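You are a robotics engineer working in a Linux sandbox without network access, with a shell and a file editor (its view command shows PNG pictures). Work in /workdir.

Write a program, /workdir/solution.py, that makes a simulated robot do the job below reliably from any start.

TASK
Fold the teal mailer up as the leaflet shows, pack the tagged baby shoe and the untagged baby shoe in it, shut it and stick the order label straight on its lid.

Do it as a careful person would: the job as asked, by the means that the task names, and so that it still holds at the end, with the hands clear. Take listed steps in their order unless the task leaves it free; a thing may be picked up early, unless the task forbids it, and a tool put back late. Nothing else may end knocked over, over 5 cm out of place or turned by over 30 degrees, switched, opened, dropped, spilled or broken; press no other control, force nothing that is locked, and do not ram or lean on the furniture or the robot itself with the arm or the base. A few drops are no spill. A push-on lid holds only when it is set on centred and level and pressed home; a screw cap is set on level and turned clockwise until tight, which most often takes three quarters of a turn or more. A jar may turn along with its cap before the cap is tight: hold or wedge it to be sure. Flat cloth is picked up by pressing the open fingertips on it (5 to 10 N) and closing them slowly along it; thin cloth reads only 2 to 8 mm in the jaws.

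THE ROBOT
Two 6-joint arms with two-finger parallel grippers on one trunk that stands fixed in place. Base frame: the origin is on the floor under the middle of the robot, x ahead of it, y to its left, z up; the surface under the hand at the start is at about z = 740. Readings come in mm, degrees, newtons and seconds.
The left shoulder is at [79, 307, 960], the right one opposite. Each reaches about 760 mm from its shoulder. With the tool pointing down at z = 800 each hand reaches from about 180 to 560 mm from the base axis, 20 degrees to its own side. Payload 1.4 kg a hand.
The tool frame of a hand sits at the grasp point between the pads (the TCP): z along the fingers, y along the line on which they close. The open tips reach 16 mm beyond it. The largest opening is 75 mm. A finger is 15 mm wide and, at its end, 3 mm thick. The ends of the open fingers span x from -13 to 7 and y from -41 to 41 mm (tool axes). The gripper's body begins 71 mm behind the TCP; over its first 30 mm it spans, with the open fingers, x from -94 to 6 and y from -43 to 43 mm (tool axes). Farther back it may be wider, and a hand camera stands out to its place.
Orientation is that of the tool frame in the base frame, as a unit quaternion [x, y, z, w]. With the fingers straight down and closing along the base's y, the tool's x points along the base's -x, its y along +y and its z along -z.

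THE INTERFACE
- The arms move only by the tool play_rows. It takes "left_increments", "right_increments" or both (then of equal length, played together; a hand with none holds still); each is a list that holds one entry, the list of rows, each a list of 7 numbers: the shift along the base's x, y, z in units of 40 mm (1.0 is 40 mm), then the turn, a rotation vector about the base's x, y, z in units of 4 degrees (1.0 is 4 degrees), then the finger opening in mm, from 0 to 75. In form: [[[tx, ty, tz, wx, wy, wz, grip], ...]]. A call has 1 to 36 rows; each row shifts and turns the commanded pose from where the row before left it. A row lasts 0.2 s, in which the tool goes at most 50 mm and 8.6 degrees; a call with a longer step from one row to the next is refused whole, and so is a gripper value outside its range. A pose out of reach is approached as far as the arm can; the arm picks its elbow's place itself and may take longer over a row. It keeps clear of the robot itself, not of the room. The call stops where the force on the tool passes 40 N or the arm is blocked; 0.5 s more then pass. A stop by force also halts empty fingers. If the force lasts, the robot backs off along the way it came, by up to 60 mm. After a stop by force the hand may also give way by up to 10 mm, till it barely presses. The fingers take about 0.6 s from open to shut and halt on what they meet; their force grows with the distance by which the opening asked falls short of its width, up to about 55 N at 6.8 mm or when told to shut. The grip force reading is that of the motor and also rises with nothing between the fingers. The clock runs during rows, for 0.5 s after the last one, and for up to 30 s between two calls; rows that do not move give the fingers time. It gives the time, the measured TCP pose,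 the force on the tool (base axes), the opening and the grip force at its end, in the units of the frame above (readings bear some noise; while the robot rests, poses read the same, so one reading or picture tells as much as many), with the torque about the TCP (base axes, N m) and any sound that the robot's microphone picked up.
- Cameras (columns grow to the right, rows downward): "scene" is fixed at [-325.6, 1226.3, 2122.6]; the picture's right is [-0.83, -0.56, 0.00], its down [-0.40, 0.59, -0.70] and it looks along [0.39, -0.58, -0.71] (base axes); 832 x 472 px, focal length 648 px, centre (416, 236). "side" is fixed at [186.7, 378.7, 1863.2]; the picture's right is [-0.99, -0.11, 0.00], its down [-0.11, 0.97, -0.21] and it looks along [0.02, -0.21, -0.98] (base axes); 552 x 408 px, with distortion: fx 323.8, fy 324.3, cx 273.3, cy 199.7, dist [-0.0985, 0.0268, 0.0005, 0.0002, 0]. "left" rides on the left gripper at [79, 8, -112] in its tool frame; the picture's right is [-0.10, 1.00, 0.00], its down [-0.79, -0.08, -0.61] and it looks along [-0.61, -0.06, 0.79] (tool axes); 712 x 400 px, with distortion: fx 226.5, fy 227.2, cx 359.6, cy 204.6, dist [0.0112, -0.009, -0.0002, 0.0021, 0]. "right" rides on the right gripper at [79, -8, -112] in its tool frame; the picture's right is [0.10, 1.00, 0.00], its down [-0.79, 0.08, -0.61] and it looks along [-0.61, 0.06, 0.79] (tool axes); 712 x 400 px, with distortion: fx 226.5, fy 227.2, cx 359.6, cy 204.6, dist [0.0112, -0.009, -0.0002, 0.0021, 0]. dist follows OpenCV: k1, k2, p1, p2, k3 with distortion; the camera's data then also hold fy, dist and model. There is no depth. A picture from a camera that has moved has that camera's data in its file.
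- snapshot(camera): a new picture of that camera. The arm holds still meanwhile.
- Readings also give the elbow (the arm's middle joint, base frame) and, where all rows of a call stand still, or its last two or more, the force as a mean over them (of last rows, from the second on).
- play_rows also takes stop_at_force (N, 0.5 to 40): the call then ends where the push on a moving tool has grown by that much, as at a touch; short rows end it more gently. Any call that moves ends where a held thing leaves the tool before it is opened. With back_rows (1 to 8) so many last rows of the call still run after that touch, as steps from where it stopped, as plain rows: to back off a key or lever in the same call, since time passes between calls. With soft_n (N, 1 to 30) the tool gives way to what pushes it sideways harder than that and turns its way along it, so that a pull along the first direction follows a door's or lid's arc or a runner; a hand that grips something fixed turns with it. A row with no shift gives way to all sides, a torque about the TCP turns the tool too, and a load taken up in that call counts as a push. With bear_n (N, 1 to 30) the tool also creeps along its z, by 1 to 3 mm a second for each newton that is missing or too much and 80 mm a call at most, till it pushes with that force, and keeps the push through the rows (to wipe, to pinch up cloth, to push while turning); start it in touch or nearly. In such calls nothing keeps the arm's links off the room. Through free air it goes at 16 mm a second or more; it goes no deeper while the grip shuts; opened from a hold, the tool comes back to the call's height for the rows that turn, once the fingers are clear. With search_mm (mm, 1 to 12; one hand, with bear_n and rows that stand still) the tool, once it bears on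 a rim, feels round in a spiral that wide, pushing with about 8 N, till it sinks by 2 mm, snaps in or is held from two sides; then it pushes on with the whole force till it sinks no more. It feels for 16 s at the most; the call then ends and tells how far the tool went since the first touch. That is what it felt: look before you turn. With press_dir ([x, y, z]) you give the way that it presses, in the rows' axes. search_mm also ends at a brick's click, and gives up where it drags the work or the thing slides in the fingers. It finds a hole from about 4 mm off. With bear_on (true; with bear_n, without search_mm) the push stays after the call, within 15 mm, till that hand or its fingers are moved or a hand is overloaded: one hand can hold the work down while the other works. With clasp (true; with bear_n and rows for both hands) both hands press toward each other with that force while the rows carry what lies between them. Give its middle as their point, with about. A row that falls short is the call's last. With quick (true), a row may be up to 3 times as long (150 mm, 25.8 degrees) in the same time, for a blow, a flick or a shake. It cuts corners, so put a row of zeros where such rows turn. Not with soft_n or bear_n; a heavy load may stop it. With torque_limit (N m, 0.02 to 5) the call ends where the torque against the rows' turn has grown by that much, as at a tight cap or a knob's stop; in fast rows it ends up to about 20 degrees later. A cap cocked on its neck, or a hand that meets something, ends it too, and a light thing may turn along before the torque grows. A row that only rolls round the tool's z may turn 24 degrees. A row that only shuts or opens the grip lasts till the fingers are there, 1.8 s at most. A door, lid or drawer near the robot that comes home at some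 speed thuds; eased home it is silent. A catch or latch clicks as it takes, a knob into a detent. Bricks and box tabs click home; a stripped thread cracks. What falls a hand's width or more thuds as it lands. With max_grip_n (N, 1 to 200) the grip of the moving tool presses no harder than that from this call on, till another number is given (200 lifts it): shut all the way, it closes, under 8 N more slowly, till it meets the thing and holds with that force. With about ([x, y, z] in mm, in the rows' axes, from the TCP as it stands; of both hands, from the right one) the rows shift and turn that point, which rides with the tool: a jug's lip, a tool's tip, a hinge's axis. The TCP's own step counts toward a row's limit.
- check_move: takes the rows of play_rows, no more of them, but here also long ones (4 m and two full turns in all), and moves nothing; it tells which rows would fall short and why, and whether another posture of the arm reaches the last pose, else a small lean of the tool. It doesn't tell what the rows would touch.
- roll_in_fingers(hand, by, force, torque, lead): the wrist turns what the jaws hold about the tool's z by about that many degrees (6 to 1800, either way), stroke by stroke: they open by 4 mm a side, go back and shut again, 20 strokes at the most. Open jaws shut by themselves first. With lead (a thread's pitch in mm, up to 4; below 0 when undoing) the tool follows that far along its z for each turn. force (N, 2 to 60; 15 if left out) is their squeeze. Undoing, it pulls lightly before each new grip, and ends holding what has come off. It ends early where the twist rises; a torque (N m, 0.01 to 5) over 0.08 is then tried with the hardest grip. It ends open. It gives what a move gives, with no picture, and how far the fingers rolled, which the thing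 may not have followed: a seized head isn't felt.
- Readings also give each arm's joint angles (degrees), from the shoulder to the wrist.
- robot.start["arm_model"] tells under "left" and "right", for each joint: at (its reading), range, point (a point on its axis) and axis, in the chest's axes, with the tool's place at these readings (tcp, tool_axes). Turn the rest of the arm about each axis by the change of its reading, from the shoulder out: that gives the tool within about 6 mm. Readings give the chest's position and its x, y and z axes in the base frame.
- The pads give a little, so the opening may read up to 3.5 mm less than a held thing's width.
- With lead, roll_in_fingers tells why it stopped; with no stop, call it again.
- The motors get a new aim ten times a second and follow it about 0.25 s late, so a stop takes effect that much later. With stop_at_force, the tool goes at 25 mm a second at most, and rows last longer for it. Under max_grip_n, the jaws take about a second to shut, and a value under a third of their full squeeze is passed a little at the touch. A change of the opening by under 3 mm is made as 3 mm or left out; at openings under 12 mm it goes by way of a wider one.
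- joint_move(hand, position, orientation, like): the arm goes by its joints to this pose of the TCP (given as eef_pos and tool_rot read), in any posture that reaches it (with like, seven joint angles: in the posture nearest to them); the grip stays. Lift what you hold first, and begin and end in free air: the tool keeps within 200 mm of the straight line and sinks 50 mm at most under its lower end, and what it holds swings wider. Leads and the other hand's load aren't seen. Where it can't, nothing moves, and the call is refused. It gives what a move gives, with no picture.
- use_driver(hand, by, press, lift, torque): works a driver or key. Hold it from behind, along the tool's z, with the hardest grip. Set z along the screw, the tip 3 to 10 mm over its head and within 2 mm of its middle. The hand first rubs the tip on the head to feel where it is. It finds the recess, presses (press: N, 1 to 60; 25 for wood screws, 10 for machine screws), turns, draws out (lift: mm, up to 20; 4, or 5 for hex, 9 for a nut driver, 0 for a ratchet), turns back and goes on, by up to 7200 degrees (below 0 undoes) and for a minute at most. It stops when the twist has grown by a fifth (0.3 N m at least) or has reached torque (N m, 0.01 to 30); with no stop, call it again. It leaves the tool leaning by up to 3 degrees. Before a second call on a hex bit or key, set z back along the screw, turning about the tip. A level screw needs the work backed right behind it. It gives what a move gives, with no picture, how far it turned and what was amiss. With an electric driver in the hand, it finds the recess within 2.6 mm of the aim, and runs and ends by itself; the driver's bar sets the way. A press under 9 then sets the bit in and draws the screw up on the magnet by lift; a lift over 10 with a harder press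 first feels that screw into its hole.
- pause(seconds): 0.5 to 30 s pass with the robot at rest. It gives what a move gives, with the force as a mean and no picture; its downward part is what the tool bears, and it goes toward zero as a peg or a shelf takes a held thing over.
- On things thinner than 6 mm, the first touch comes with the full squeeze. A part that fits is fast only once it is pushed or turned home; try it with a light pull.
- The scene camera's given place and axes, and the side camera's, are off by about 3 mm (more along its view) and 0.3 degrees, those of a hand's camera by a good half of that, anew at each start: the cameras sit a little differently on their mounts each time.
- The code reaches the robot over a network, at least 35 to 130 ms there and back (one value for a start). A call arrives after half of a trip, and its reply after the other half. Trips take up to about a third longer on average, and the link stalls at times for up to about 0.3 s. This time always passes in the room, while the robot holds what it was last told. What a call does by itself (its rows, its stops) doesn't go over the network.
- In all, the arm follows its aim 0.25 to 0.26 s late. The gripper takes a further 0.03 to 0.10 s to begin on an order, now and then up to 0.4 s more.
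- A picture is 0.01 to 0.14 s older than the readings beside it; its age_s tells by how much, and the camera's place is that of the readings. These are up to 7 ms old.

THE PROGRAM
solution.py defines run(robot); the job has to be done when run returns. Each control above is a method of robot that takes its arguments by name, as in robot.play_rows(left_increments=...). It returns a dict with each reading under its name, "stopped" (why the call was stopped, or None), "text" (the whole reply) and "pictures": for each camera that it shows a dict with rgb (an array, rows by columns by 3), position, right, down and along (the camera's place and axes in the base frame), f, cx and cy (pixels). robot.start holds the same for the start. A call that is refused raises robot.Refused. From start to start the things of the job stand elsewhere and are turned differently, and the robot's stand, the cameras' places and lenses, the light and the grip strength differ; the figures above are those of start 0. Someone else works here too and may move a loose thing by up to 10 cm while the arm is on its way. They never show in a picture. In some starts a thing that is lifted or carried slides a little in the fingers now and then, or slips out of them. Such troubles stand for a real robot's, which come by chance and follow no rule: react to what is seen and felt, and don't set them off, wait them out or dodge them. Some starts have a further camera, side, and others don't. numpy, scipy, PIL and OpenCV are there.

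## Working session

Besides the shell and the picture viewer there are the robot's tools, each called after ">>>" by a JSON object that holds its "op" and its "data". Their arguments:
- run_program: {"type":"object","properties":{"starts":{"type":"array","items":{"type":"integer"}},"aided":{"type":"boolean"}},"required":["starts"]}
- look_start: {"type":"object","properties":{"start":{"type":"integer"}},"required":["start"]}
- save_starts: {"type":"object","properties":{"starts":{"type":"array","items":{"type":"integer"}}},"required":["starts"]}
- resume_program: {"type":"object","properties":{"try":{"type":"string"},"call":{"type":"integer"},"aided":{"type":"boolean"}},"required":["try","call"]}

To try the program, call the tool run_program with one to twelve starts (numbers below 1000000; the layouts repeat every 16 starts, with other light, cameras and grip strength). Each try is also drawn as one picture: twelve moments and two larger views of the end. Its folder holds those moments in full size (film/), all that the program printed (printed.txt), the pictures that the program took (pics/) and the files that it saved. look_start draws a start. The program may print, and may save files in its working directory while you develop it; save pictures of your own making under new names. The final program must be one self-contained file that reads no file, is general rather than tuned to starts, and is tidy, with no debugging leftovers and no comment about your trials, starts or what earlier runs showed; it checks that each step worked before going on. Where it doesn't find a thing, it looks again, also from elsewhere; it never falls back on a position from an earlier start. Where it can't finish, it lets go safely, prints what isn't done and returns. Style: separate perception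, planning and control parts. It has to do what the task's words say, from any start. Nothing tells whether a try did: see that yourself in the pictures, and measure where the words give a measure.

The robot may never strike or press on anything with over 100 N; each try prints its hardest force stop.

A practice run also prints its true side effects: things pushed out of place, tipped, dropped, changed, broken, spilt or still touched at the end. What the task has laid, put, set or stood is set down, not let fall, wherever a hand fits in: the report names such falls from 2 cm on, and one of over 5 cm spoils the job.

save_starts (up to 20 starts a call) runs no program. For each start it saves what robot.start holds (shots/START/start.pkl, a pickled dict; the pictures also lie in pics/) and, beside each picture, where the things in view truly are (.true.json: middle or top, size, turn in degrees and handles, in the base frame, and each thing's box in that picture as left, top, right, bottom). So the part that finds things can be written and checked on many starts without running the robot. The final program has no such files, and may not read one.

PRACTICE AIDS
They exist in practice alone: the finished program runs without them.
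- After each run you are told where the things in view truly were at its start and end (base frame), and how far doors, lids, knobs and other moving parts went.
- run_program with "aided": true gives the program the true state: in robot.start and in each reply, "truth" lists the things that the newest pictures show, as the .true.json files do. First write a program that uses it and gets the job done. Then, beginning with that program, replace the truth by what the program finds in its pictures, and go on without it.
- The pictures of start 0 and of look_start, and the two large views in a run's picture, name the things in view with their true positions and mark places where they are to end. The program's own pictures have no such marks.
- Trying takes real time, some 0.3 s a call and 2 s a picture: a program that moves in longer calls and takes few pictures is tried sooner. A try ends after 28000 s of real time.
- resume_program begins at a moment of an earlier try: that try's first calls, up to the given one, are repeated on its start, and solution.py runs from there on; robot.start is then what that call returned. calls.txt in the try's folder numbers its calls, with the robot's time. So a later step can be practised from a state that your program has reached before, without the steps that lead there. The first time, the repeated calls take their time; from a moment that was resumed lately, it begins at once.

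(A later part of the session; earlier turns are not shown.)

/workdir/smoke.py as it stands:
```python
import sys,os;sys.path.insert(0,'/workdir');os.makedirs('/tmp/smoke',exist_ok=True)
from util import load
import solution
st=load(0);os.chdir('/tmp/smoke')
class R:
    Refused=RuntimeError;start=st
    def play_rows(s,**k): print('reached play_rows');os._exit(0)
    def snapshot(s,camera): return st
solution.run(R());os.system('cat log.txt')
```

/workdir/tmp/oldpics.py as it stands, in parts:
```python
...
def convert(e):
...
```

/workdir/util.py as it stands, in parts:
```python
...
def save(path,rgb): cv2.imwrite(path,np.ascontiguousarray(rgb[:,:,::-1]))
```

View /workdir/runs/092_start84/film.png

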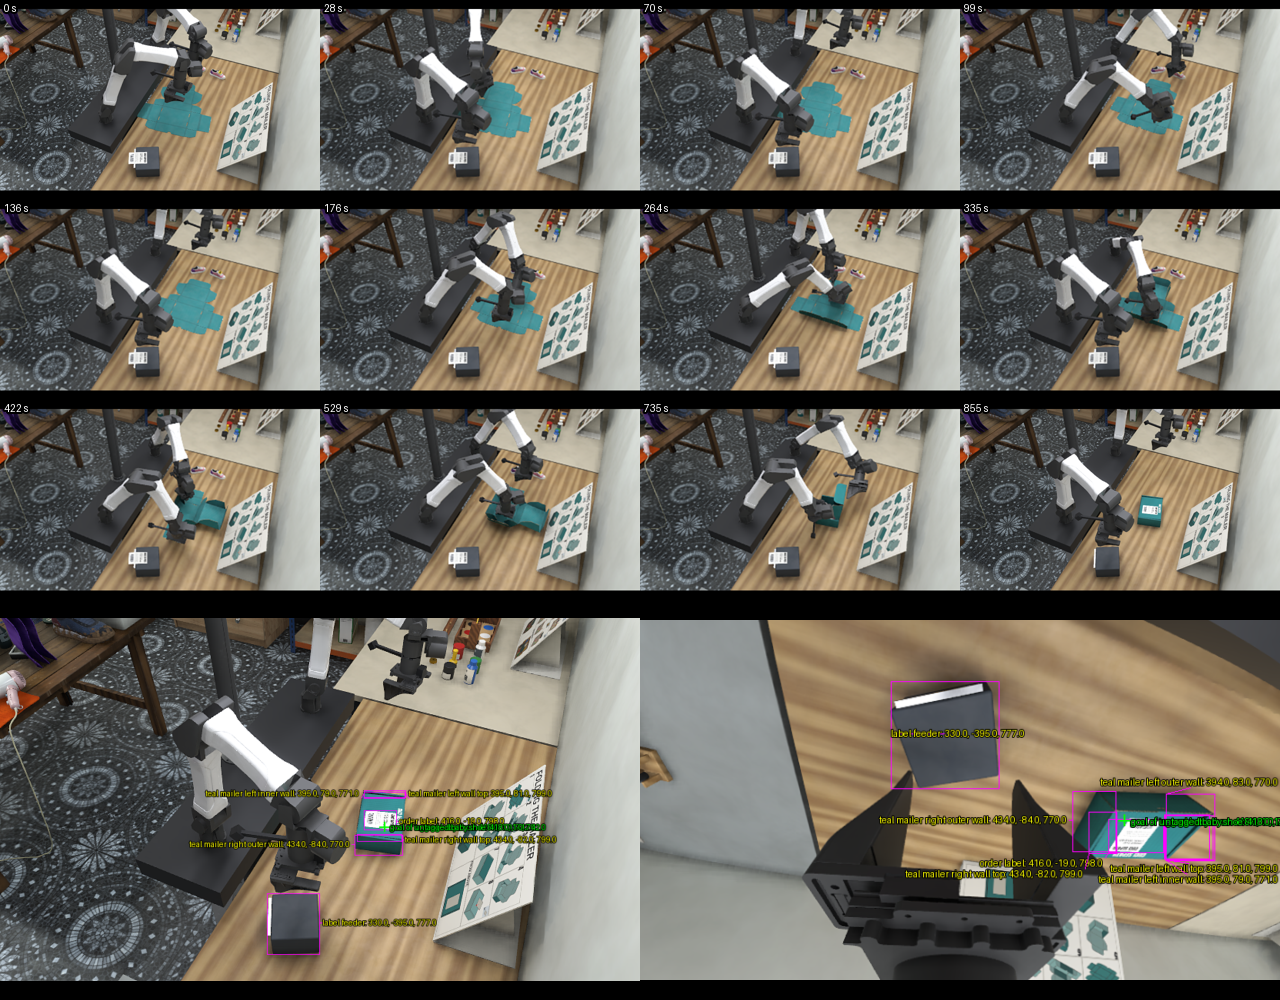

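```bash
cd /workdir && cat > tmp/cs.py <<'E'
import sys
from PIL import Image, ImageDraw
items=[a.split(':') for a in sys.argv[1:]]
ims=[]
for s,n in items:
    im=Image.open(f'runs/092_start{s}/pics/{n}.png').convert('RGB').rotate(180)
    ImageDraw.Draw(im).text((5,5),f'{s} {n}',fill=(255,255,0))
    ims.append(im.resize((534,300)))
cols=3
rows=(len(ims)+cols-1)//cols
o=Image.new('RGB',(534*cols,300*rows))
for i,im in enumerate(ims): o.paste(im,(534*(i%cols),300*(i//cols)))
o.save('tmp/cs.png')
E
python3 tmp/cs.py 84:366_left 84:368_left 84:374_left 85:395_left 85:397_left 85:403_left 94:372_left 94:377_left 94:386_left
```

```text
(no output)
```

View /workdir/tmp/cs.png

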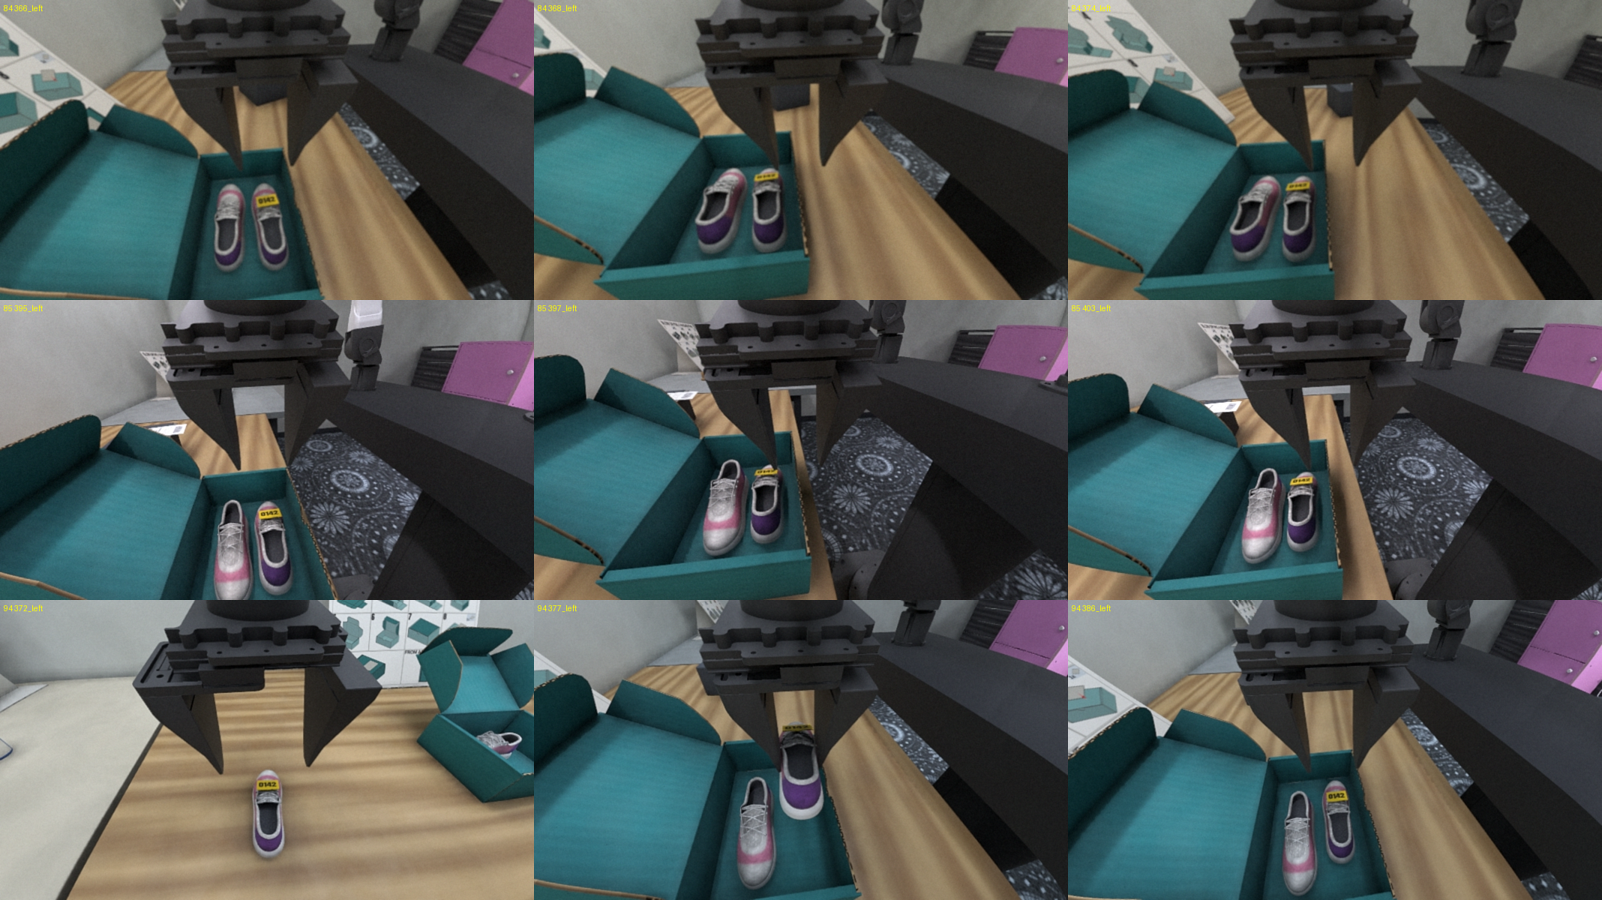

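```bash
cd /workdir && ls runs | grep -E "start(86|87|88|89)$"; timeout 500 python3 -u smoke.py 2>&1 | tail -5; cmp sol_092.py solution.py && echo same
```

```text
reached play_rows
same
```

>>> {"op": "run_program", "data": {"starts": [86,87,88,89]}}

```text
start 86: the program ran to its end; ended at 855 s after 402 calls; force stops 0; side effects: none; picture: runs/093_start86/film.png
truly, at the start (base frame, mm): teal mailer middle [483.0, 19.0, 741.0], turned 179.0 degrees; tagged baby shoe middle [423.0, 213.0, 761.0], turned -116.0 degrees; teal mailer inside top [483.0, 15.0, 742.0], turned 179.0 degrees; untagged baby shoe middle [612.0, 318.0, 761.0], turned -127.0 degrees; order label middle [549.0, -369.0, 815.0], turned -115.0 degrees; teal mailer right back ear middle [371.0, -69.0, 741.0], turned to 0.0 degrees (shut 90.0, open 0.0); teal mailer right lid wing middle [382.0, -163.0, 741.0], turned to 0.0 degrees (shut 90.0, open 0.0); teal mailer right inner wall middle [306.0, 21.0, 741.0], turned to 0.0 degrees (shut 90.0, open 0.0); teal mailer right wall top middle [337.0, 21.0, 741.0], turned to 0.0 degrees (shut 90.0, open 0.0); teal mailer right outer wall middle [368.0, 20.0, 741.0], turned to -0.0 degrees (shut 90.0, open 0.0); teal mailer back wall middle [482.0, -72.0, 741.0], turned to -0.0 degrees (shut 90.0, open 0.0); teal mailer lid middle [481.0, -161.0, 741.0], turned to 0.0 degrees (shut 90.0, open 0.0); teal mailer right front ear middle [373.0, 110.0, 741.0], turned to -0.0 degrees (shut 90.0, open 0.0); teal mailer tuck flap middle [481.0, -248.0, 741.0], turned to -0.0 degrees (shut 90.0, open 0.0); teal mailer front wall middle [484.0, 110.0, 741.0], turned to 0.0 degrees (shut 90.0, open 0.0); teal mailer left lid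 wing middle [581.0, -165.0, 741.0], turned to 0.0 degrees (shut 90.0, open 0.0)
truly, at the end (base frame, mm): teal mailer middle [384.0, -14.0, 741.0], turned -89.0 degrees; tagged baby shoe middle [402.0, -22.0, 763.0], turned 92.0 degrees; teal mailer inside top [388.0, -14.0, 742.0], turned -89.0 degrees; untagged baby shoe middle [360.0, -22.0, 763.0], turned 91.0 degrees; order label middle [382.0, -37.0, 798.0], turned -88.0 degrees; teal mailer right wall top middle [386.0, -98.0, 799.0], turned to 87.8 degrees (shut 90.0, open 0.0); teal mailer right front ear middle [351.0, -98.0, 769.0], turned to 89.5 degrees (shut 90.0, open 0.0); teal mailer right outer wall middle [386.0, -100.0, 770.0], turned to 89.6 degrees (shut 90.0, open 0.0); teal mailer right lid wing middle [384.0, -92.0, 775.0], turned to 89.3 degrees (shut 90.0, open 0.0); teal mailer right inner wall middle [386.0, -95.0, 771.0], turned to 91.5 degrees (shut 90.0, open 0.0); label feeder middle [585.0, -386.0, 777.0], turned -115.0 degrees; teal mailer left wall top middle [381.0, 70.0, 799.0], turned to 88.8 degrees (shut 90.0, open 0.0); teal mailer right back ear middle [420.0, -97.0, 768.0], turned to 89.6 degrees (shut 90.0, open 0.0); teal mailer left front ear middle [347.0, 69.0, 769.0], turned to 89.5 degrees (shut 90.0, open 0.0); teal mailer left outer wall middle [381.0, 72.0, 770.0], turned to 89.6 degrees (shut 90.0, open 0.0); teal mailer left inner wall middle [382.0, 67.0, 771.0], turned to 90.8 degrees (shut 90.0, open 0.0)
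truly, parts that move: teal mailer right back ear turns from 90 (shut) to 0 (open) degrees: 0 at the start, -5.4 to 127.4 on the way, 89.6 at the end; teal mailer right lid wing turns from 90 (shut) to 0 (open) degrees: 0 at the start, -0.1 to 116.4 on the way, 89.3 at the end; teal mailer right inner wall turns from 90 (shut) to 0 (open) degrees: 0 at the start, -0.7 to 109 on the way, 91.5 at the end; teal mailer right wall top turns from 90 (shut) to 0 (open) degrees: 0 at the start, -0.5 to 102.2 on the way, 87.8 at the end; teal mailer right outer wall turns from 90 (shut) to 0 (open) degrees: -0 at the start, -6.2 to 90.4 on the way, 89.6 at the end; teal mailer back wall turns from 90 (shut) to 0 (open) degrees: -0 at the start, -0.1 to 91.3 on the way, 91.3 at the end; teal mailer lid turns from 90 (shut) to 0 (open) degrees: 0 at the start, -61.9 to 90.8 on the way, 90.6 at the end; teal mailer right front ear turns from 90 (shut) to 0 (open) degrees: -0 at the start, -2.9 to 127.1 on the way, 89.5 at the end
The mailer is folded, packed, shut and labelled.

start 87: the program ran to its end; ended at 868 s after 415 calls; force stops 0; side effects: none; picture: runs/093_start87/film.png
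truly, at the start (base frame, mm): teal mailer middle [508.0, 173.0, 741.0], turned -170.0 degrees; tagged baby shoe middle [437.0, 336.0, 761.0], turned 142.0 degrees; teal mailer inside top [509.0, 169.0, 742.0], turned -170.0 degrees; untagged baby shoe middle [400.0, 472.0, 761.0], turned 12.0 degrees; order label middle [469.0, -362.0, 815.0], turned -78.0 degrees; teal mailer right front ear middle [383.0, 242.0, 741.0], turned to -0.0 degrees (shut 90.0, open 0.0); teal mailer right inner wall middle [333.0, 143.0, 741.0], turned to 0.0 degrees (shut 90.0, open 0.0); teal mailer right back ear middle [414.0, 66.0, 741.0], turned to 0.0 degrees (shut 90.0, open 0.0); teal mailer right wall top middle [364.0, 148.0, 741.0], turned to 0.0 degrees (shut 90.0, open 0.0); teal mailer right lid wing middle [442.0, -24.0, 741.0], turned to 0.0 degrees (shut 90.0, open 0.0); teal mailer right outer wall middle [395.0, 153.0, 741.0], turned to 0.0 degrees (shut 90.0, open 0.0); teal mailer front wall middle [492.0, 263.0, 741.0], turned to 0.0 degrees (shut 90.0, open 0.0); teal mailer back wall middle [524.0, 84.0, 741.0], turned to -0.0 degrees (shut 90.0, open 0.0); teal mailer lid middle [539.0, -5.0, 741.0], turned to 0.0 degrees (shut 90.0, open 0.0); teal mailer tuck flap middle [554.0, -90.0, 741.0], turned to -0.0 degrees (shut 90.0, open 0.0); teal mailer left front ear middle [602.0, 281.0, 741.0], turned to -0.0 degrees (shut 90.0, open 0.0)
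truly, at the end (base frame, mm): teal mailer middle [423.0, 0.0, 741.0], turned -69.0 degrees; teal mailer inside top [426.0, 1.0, 742.0], turned -69.0 degrees; untagged baby shoe middle [444.0, 6.0, 763.0], turned -68.0 degrees; order label middle [428.0, -18.0, 798.0], turned -69.0 degrees; label feeder middle [508.0, -353.0, 777.0], turned -78.0 degrees; teal mailer left wall top middle [392.0, 78.0, 799.0], turned to 88.1 degrees (shut 90.0, open 0.0); teal mailer left outer wall middle [392.0, 80.0, 770.0], turned to 89.6 degrees (shut 90.0, open 0.0); teal mailer left back ear middle [424.0, 90.0, 768.0], turned to 89.6 degrees (shut 90.0, open 0.0); teal mailer left inner wall middle [393.0, 76.0, 771.0], turned to 91.5 degrees (shut 90.0, open 0.0); teal mailer left lid wing middle [393.0, 71.0, 775.0], turned to 91.1 degrees (shut 90.0, open 0.0); teal mailer left front ear middle [360.0, 65.0, 769.0], turned to 89.5 degrees (shut 90.0, open 0.0); teal mailer right front ear middle [420.0, -91.0, 769.0], turned to 89.5 degrees (shut 90.0, open 0.0); teal mailer right wall top middle [453.0, -78.0, 799.0], turned to 87.9 degrees (shut 90.0, open 0.0); teal mailer right outer wall middle [454.0, -80.0, 770.0], turned to 89.6 degrees (shut 90.0, open 0.0); teal mailer right lid wing middle [449.0, -73.0, 775.0], turned to 89.9 degrees (shut 90.0, open 0.0); teal mailer right inner wall middle [452.0, -75.0, 771.0], turned to 91.4 degrees (shut 90.0, open 0.0)
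truly, parts that move: teal mailer right front ear turns from 90 (shut) to 0 (open) degrees: -0 at the start, -4 to 127.2 on the way, 89.5 at the end; teal mailer right inner wall turns from 90 (shut) to 0 (open) degrees: 0 at the start, -0.8 to 102.5 on the way, 91.4 at the end; teal mailer right back ear turns from 90 (shut) to 0 (open) degrees: 0 at the start, -5.1 to 127.3 on the way, 89.6 at the end; teal mailer right wall top turns from 90 (shut) to 0 (open) degrees: 0 at the start, -1.2 to 103.4 on the way, 87.9 at the end; teal mailer right lid wing turns from 90 (shut) to 0 (open) degrees: 0 at the start, 0 to 119.6 on the way, 89.9 at the end; teal mailer right outer wall turns from 90 (shut) to 0 (open) degrees: 0 at the start, -6.8 to 90.4 on the way, 89.6 at the end; teal mailer front wall turns from 90 (shut) to 0 (open) degrees: 0 at the start, 0 to 91.3 on the way, 89.3 at the end; teal mailer back wall turns from 90 (shut) to 0 (open) degrees: -0 at the start, -0.1 to 91.3 on the way, 91.2 at the end
The mailer is folded, packed, shut and labelled.

start 88: the program ran to its end; ended at 877 s after 412 calls; force stops 0; side effects: none; picture: runs/093_start88/film.png
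truly, at the start (base frame, mm): teal mailer middle [482.0, 32.0, 741.0], turned -59.0 degrees; tagged baby shoe middle [656.0, 234.0, 762.0], turned -101.0 degrees; teal mailer inside top [485.0, 34.0, 742.0], turned -59.0 degrees; untagged baby shoe middle [458.0, 330.0, 761.0], turned -96.0 degrees; order label middle [488.0, -315.0, 815.0], turned -90.0 degrees; teal mailer left inner wall middle [390.0, 184.0, 741.0], turned to -0.0 degrees (shut 90.0, open 0.0); teal mailer left wall top middle [406.0, 157.0, 741.0], turned to -0.0 degrees (shut 90.0, open 0.0); teal mailer front wall middle [405.0, -15.0, 741.0], turned to 0.0 degrees (shut 90.0, open 0.0); teal mailer left outer wall middle [422.0, 131.0, 741.0], turned to 0.0 degrees (shut 90.0, open 0.0); teal mailer right front ear middle [463.0, -109.0, 741.0], turned to -0.0 degrees (shut 90.0, open 0.0); teal mailer left front ear middle [348.0, 81.0, 741.0], turned to 0.0 degrees (shut 90.0, open 0.0); teal mailer left back ear middle [501.0, 174.0, 741.0], turned to 0.0 degrees (shut 90.0, open 0.0); teal mailer right outer wall middle [542.0, -66.0, 741.0], turned to -0.0 degrees (shut 90.0, open 0.0); teal mailer right wall top middle [558.0, -93.0, 741.0], turned to -0.0 degrees (shut 90.0, open 0.0); teal mailer right inner wall middle [574.0, -119.0, 741.0], turned to -0.0 degrees (shut 90.0, open 0.0); teal mailer left lid wing middle [587.0, 212.0, 741.0], turned to 0.0 degrees (shut 90.0, open 0.0)
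truly, at the end (base frame, mm): teal mailer middle [416.0, 43.0, 741.0], turned -82.0 degrees; tagged baby shoe middle [388.0, 36.0, 763.0], turned 102.0 degrees; teal mailer inside top [420.0, 44.0, 742.0], turned -82.0 degrees; order label middle [418.0, 29.0, 798.0], turned -81.0 degrees; label feeder middle [529.0, -314.0, 777.0], turned -90.0 degrees; teal mailer left wall top middle [403.0, 126.0, 799.0], turned to 88.9 degrees (shut 90.0, open 0.0); teal mailer left front ear middle [369.0, 121.0, 769.0], turned to 89.6 degrees (shut 90.0, open 0.0); teal mailer left outer wall middle [403.0, 128.0, 770.0], turned to 89.6 degrees (shut 90.0, open 0.0); teal mailer left inner wall middle [404.0, 123.0, 771.0], turned to 90.7 degrees (shut 90.0, open 0.0); teal mailer left lid wing middle [403.0, 120.0, 775.0], turned to 90.0 degrees (shut 90.0, open 0.0); teal mailer left back ear middle [437.0, 131.0, 768.0], turned to 89.6 degrees (shut 90.0, open 0.0); teal mailer lid middle [416.0, 43.0, 797.0], turned to 90.8 degrees (shut 90.0, open 0.0); teal mailer right wall top middle [428.0, -40.0, 799.0], turned to 88.1 degrees (shut 90.0, open 0.0); teal mailer front wall middle [354.0, 34.0, 770.0], turned to 89.4 degrees (shut 90.0, open 0.0); teal mailer tuck flap middle [357.0, 35.0, 769.0], turned to 89.8 degrees (shut 90.0, open 0.0); teal mailer right outer wall middle [428.0, -42.0, 770.0], turned to 89.5 degrees (shut 90.0, open 0.0)
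truly, parts that move: teal mailer left inner wall turns from 90 (shut) to 0 (open) degrees: -0 at the start, -0.4 to 108.5 on the way, 90.7 at the end; teal mailer left wall top turns from 90 (shut) to 0 (open) degrees: -0 at the start, -0.5 to 102.5 on the way, 88.9 at the end; teal mailer front wall turns from 90 (shut) to 0 (open) degrees: 0 at the start, 0 to 91 on the way, 89.4 at the end; teal mailer left outer wall turns from 90 (shut) to 0 (open) degrees: 0 at the start, -6.4 to 90.4 on the way, 89.6 at the end; teal mailer right front ear turns from 90 (shut) to 0 (open) degrees: -0 at the start, -2.6 to 128.3 on the way, 89.6 at the end; teal mailer left front ear turns from 90 (shut) to 0 (open) degrees: 0 at the start, -2.6 to 127.6 on the way, 89.6 at the end; teal mailer left back ear turns from 90 (shut) to 0 (open) degrees: 0 at the start, -5 to 127.7 on the way, 89.6 at the end; teal mailer right outer wall turns from 90 (shut) to 0 (open) degrees: -0 at the start, -7.4 to 90.4 on the way, 89.5 at the end
The mailer is folded, packed, shut and labelled.

start 89: the program ran to its end; ended at 929 s after 435 calls; force stops 0; side effects: none; picture: runs/093_start89/film.png
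truly, at the start (base frame, mm): teal mailer middle [259.0, 150.0, 741.0], turned -111.0 degrees; tagged baby shoe middle [368.0, 392.0, 761.0], turned -10.0 degrees; teal mailer inside top [262.0, 148.0, 742.0], turned -111.0 degrees; untagged baby shoe middle [471.0, 498.0, 761.0], turned 13.0 degrees; order label middle [281.0, -270.0, 815.0], turned -53.0 degrees; teal mailer right back ear middle [302.0, 14.0, 741.0], turned to 0.0 degrees (shut 90.0, open 0.0); teal mailer right outer wall middle [217.0, 43.0, 741.0], turned to 0.0 degrees (shut 90.0, open 0.0); teal mailer right wall top middle [205.0, 14.0, 741.0], turned to 0.0 degrees (shut 90.0, open 0.0); teal mailer left inner wall middle [323.0, 315.0, 741.0], turned to 0.0 degrees (shut 90.0, open 0.0); teal mailer left front ear middle [216.0, 286.0, 741.0], turned to -0.0 degrees (shut 90.0, open 0.0); teal mailer left wall top middle [312.0, 286.0, 741.0], turned to 0.0 degrees (shut 90.0, open 0.0); teal mailer right inner wall middle [194.0, -15.0, 741.0], turned to 0.0 degrees (shut 90.0, open 0.0); teal mailer left outer wall middle [301.0, 257.0, 741.0], turned to 0.0 degrees (shut 90.0, open 0.0); teal mailer back wall middle [344.0, 117.0, 741.0], turned to -0.0 degrees (shut 90.0, open 0.0); teal mailer right lid wing middle [393.0, -9.0, 741.0], turned to 0.0 degrees (shut 90.0, open 0.0); teal mailer right front ear middle [135.0, 79.0, 741.0], turned to -0.0 degrees (shut 90.0, open 0.0)
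truly, at the end (base frame, mm): teal mailer middle [419.0, 12.0, 741.0], turned -67.0 degrees; teal mailer inside top [423.0, 14.0, 742.0], turned -67.0 degrees; untagged baby shoe middle [435.0, 20.0, 763.0], turned -67.0 degrees; order label middle [420.0, -2.0, 798.0], turned -67.0 degrees; label feeder middle [313.0, -246.0, 777.0], turned -53.0 degrees; teal mailer left wall top middle [387.0, 89.0, 799.0], turned to 88.4 degrees (shut 90.0, open 0.0); teal mailer left outer wall middle [386.0, 91.0, 770.0], turned to 89.6 degrees (shut 90.0, open 0.0); teal mailer left back ear middle [418.0, 102.0, 768.0], turned to 89.6 degrees (shut 90.0, open 0.0); teal mailer left inner wall middle [388.0, 87.0, 771.0], turned to 91.2 degrees (shut 90.0, open 0.0); teal mailer left lid wing middle [387.0, 83.0, 775.0], turned to 89.0 degrees (shut 90.0, open 0.0); teal mailer left front ear middle [355.0, 76.0, 769.0], turned to 89.5 degrees (shut 90.0, open 0.0); teal mailer right wall top middle [452.0, -65.0, 799.0], turned to 88.2 degrees (shut 90.0, open 0.0); teal mailer right outer wall middle [453.0, -67.0, 770.0], turned to 89.5 degrees (shut 90.0, open 0.0); teal mailer right inner wall middle [451.0, -62.0, 771.0], turned to 91.2 degrees (shut 90.0, open 0.0); teal mailer front wall middle [362.0, -12.0, 770.0], turned to 89.3 degrees (shut 90.0, open 0.0); teal mailer tuck flap middle [364.0, -11.0, 769.0], turned to 89.3 degrees (shut 90.0, open 0.0)
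truly, parts that move: teal mailer right back ear turns from 90 (shut) to 0 (open) degrees: 0 at the start, -4 to 127.7 on the way, 89.6 at the end; teal mailer right outer wall turns from 90 (shut) to 0 (open) degrees: 0 at the start, -5.9 to 90.4 on the way, 89.5 at the end; teal mailer right wall top turns from 90 (shut) to 0 (open) degrees: 0 at the start, -0.5 to 103.2 on the way, 88.2 at the end; teal mailer left inner wall turns from 90 (shut) to 0 (open) degrees: 0 at the start, 0 to 106.9 on the way, 91.2 at the end; teal mailer left front ear turns from 90 (shut) to 0 (open) degrees: -0 at the start, -2.2 to 128 on the way, 89.5 at the end; teal mailer left wall top turns from 90 (shut) to 0 (open) degrees: 0 at the start, -0.3 to 103.1 on the way, 88.4 at the end; teal mailer right inner wall turns from 90 (shut) to 0 (open) degrees: 0 at the start, 0 to 104.2 on the way, 91.2 at the end; teal mailer left outer wall turns from 90 (shut) to 0 (open) degrees: 0 at the start, -6.8 to 90.4 on the way, 89.6 at the end
The mailer is folded, packed, shut and labelled.
```

```bash
cd /workdir && for s in 86 87 88 89; do echo "== $s"; cat runs/093_start$s/printed.txt; ls runs/093_start$s/pics | grep png | tail -22 | tr '\n' ' '; echo; done
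```

```text
== 86
The mailer is folded, packed, shut and labelled.
338_left.png 350_left.png 356_left.png 363_left.png 366_left.png 372_left.png 379_left.png 381_left.png 388_left.png 390_right.png 399_right.png 404_left.png 405_right.png 410_right.png 418_right.png 425_left.png 426_left.png 429_left.png 430_right.png 442_left.png 450_left.png 451_left.png 
== 87
The mailer is folded, packed, shut and labelled.
347_left.png 359_left.png 366_left.png 374_left.png 376_left.png 383_left.png 391_left.png 393_left.png 399_left.png 401_right.png 411_right.png 416_left.png 417_right.png 424_right.png 431_right.png 437_left.png 438_left.png 441_left.png 442_right.png 455_left.png 463_left.png 464_left.png 
== 88
The mailer is folded, packed, shut and labelled.
354_left.png 355_right.png 357_left.png 369_left.png 374_left.png 381_left.png 383_left.png 389_left.png 396_left.png 398_right.png 409_right.png 414_left.png 415_right.png 421_right.png 428_right.png 435_left.png 436_left.png 439_left.png 440_right.png 452_left.png 461_left.png 462_left.png 
== 89
The mailer is folded, packed, shut and labelled.
370_left.png 382_left.png 387_left.png 396_left.png 398_left.png 403_left.png 411_left.png 414_left.png 421_left.png 423_right.png 432_right.png 438_left.png 439_right.png 444_right.png 452_right.png 458_left.png 459_left.png 463_left.png 464_right.png 476_left.png 485_left.png 486_left.png 
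```

View /workdir/runs/093_start89/film.png

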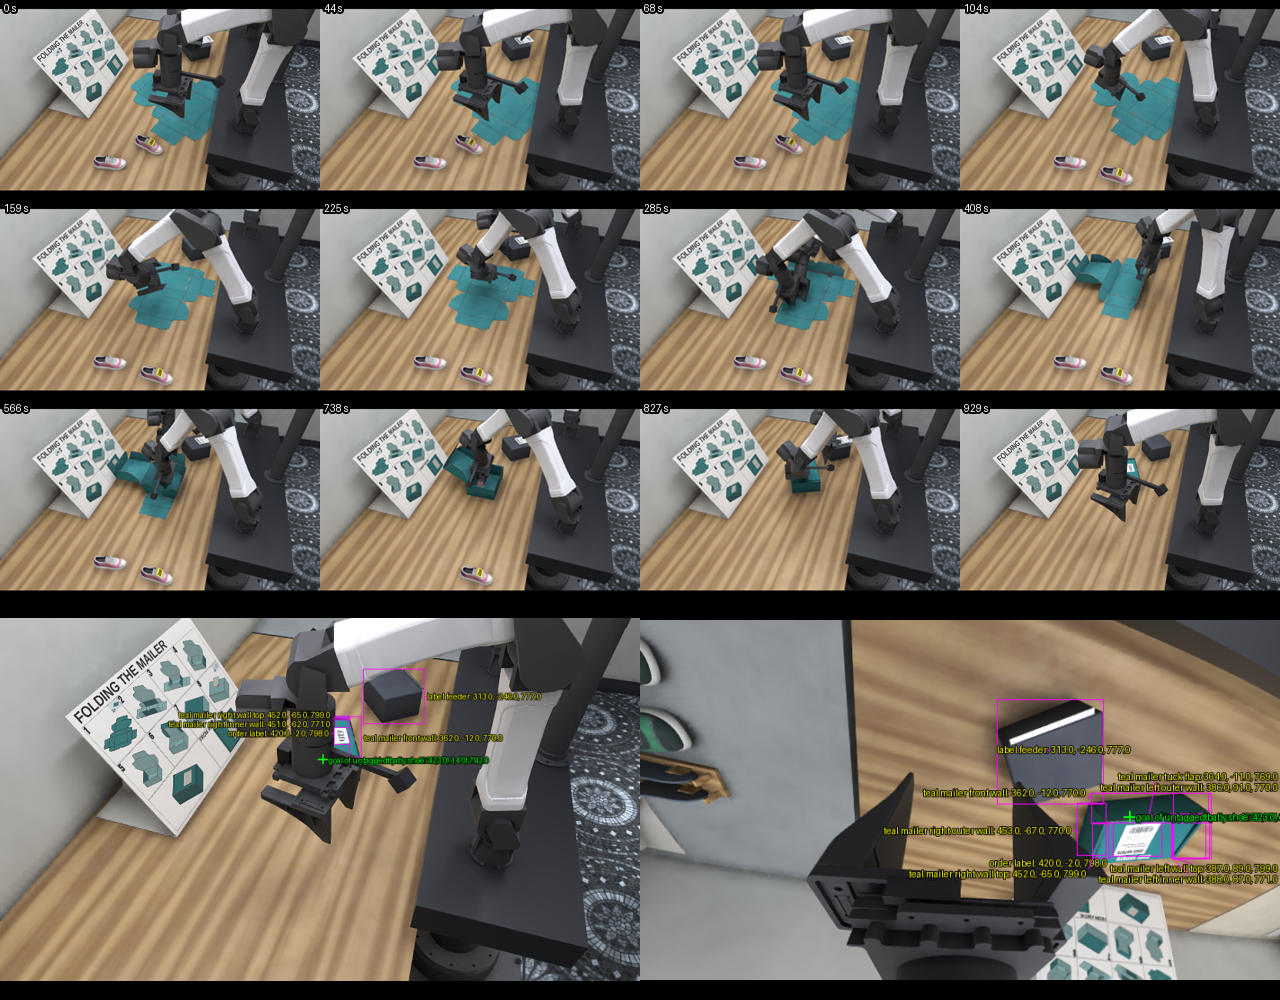

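```bash
cd /workdir && sed -i 's/092_start/093_start/' tmp/cs.py && sed -i 's/cols=3/cols=4/; s/534/445/g; s/300/250/g' tmp/cs.py && python3 tmp/cs.py 86:388_left 87:399_left 88:396_left 89:421_left 86:451_left 87:464_left 88:462_left 89:486_left
```

```text
(no output)
```

View /workdir/tmp/cs.png

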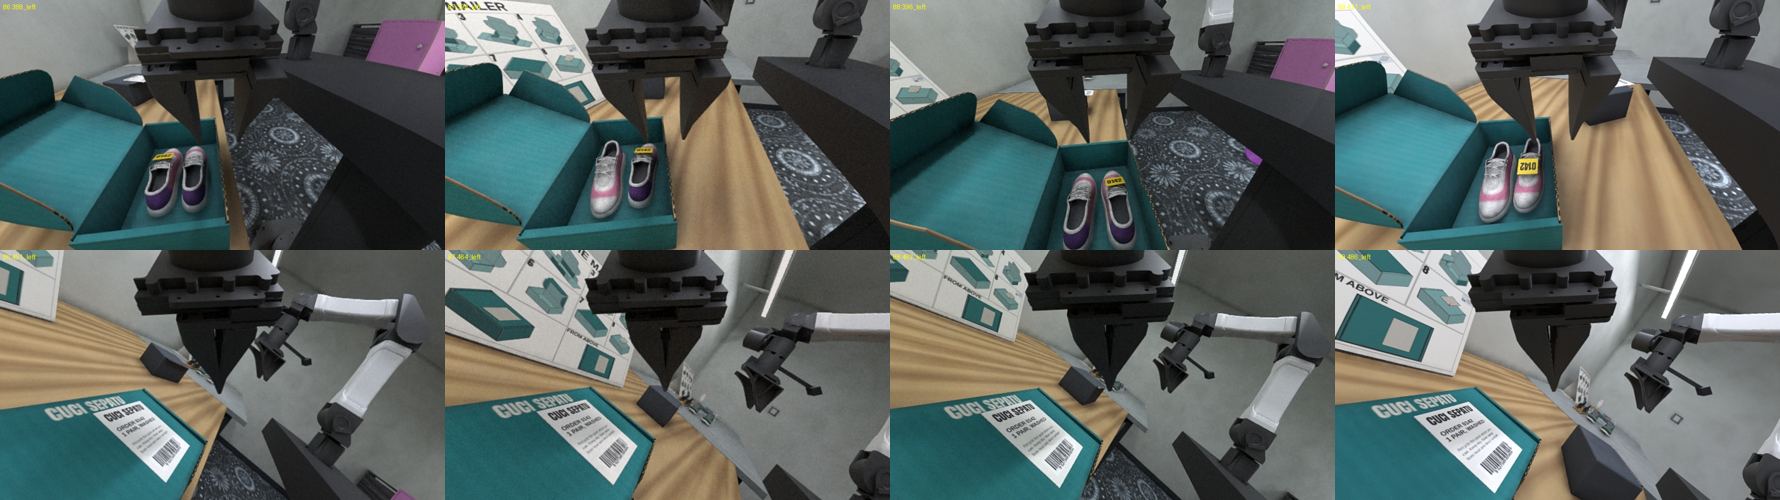

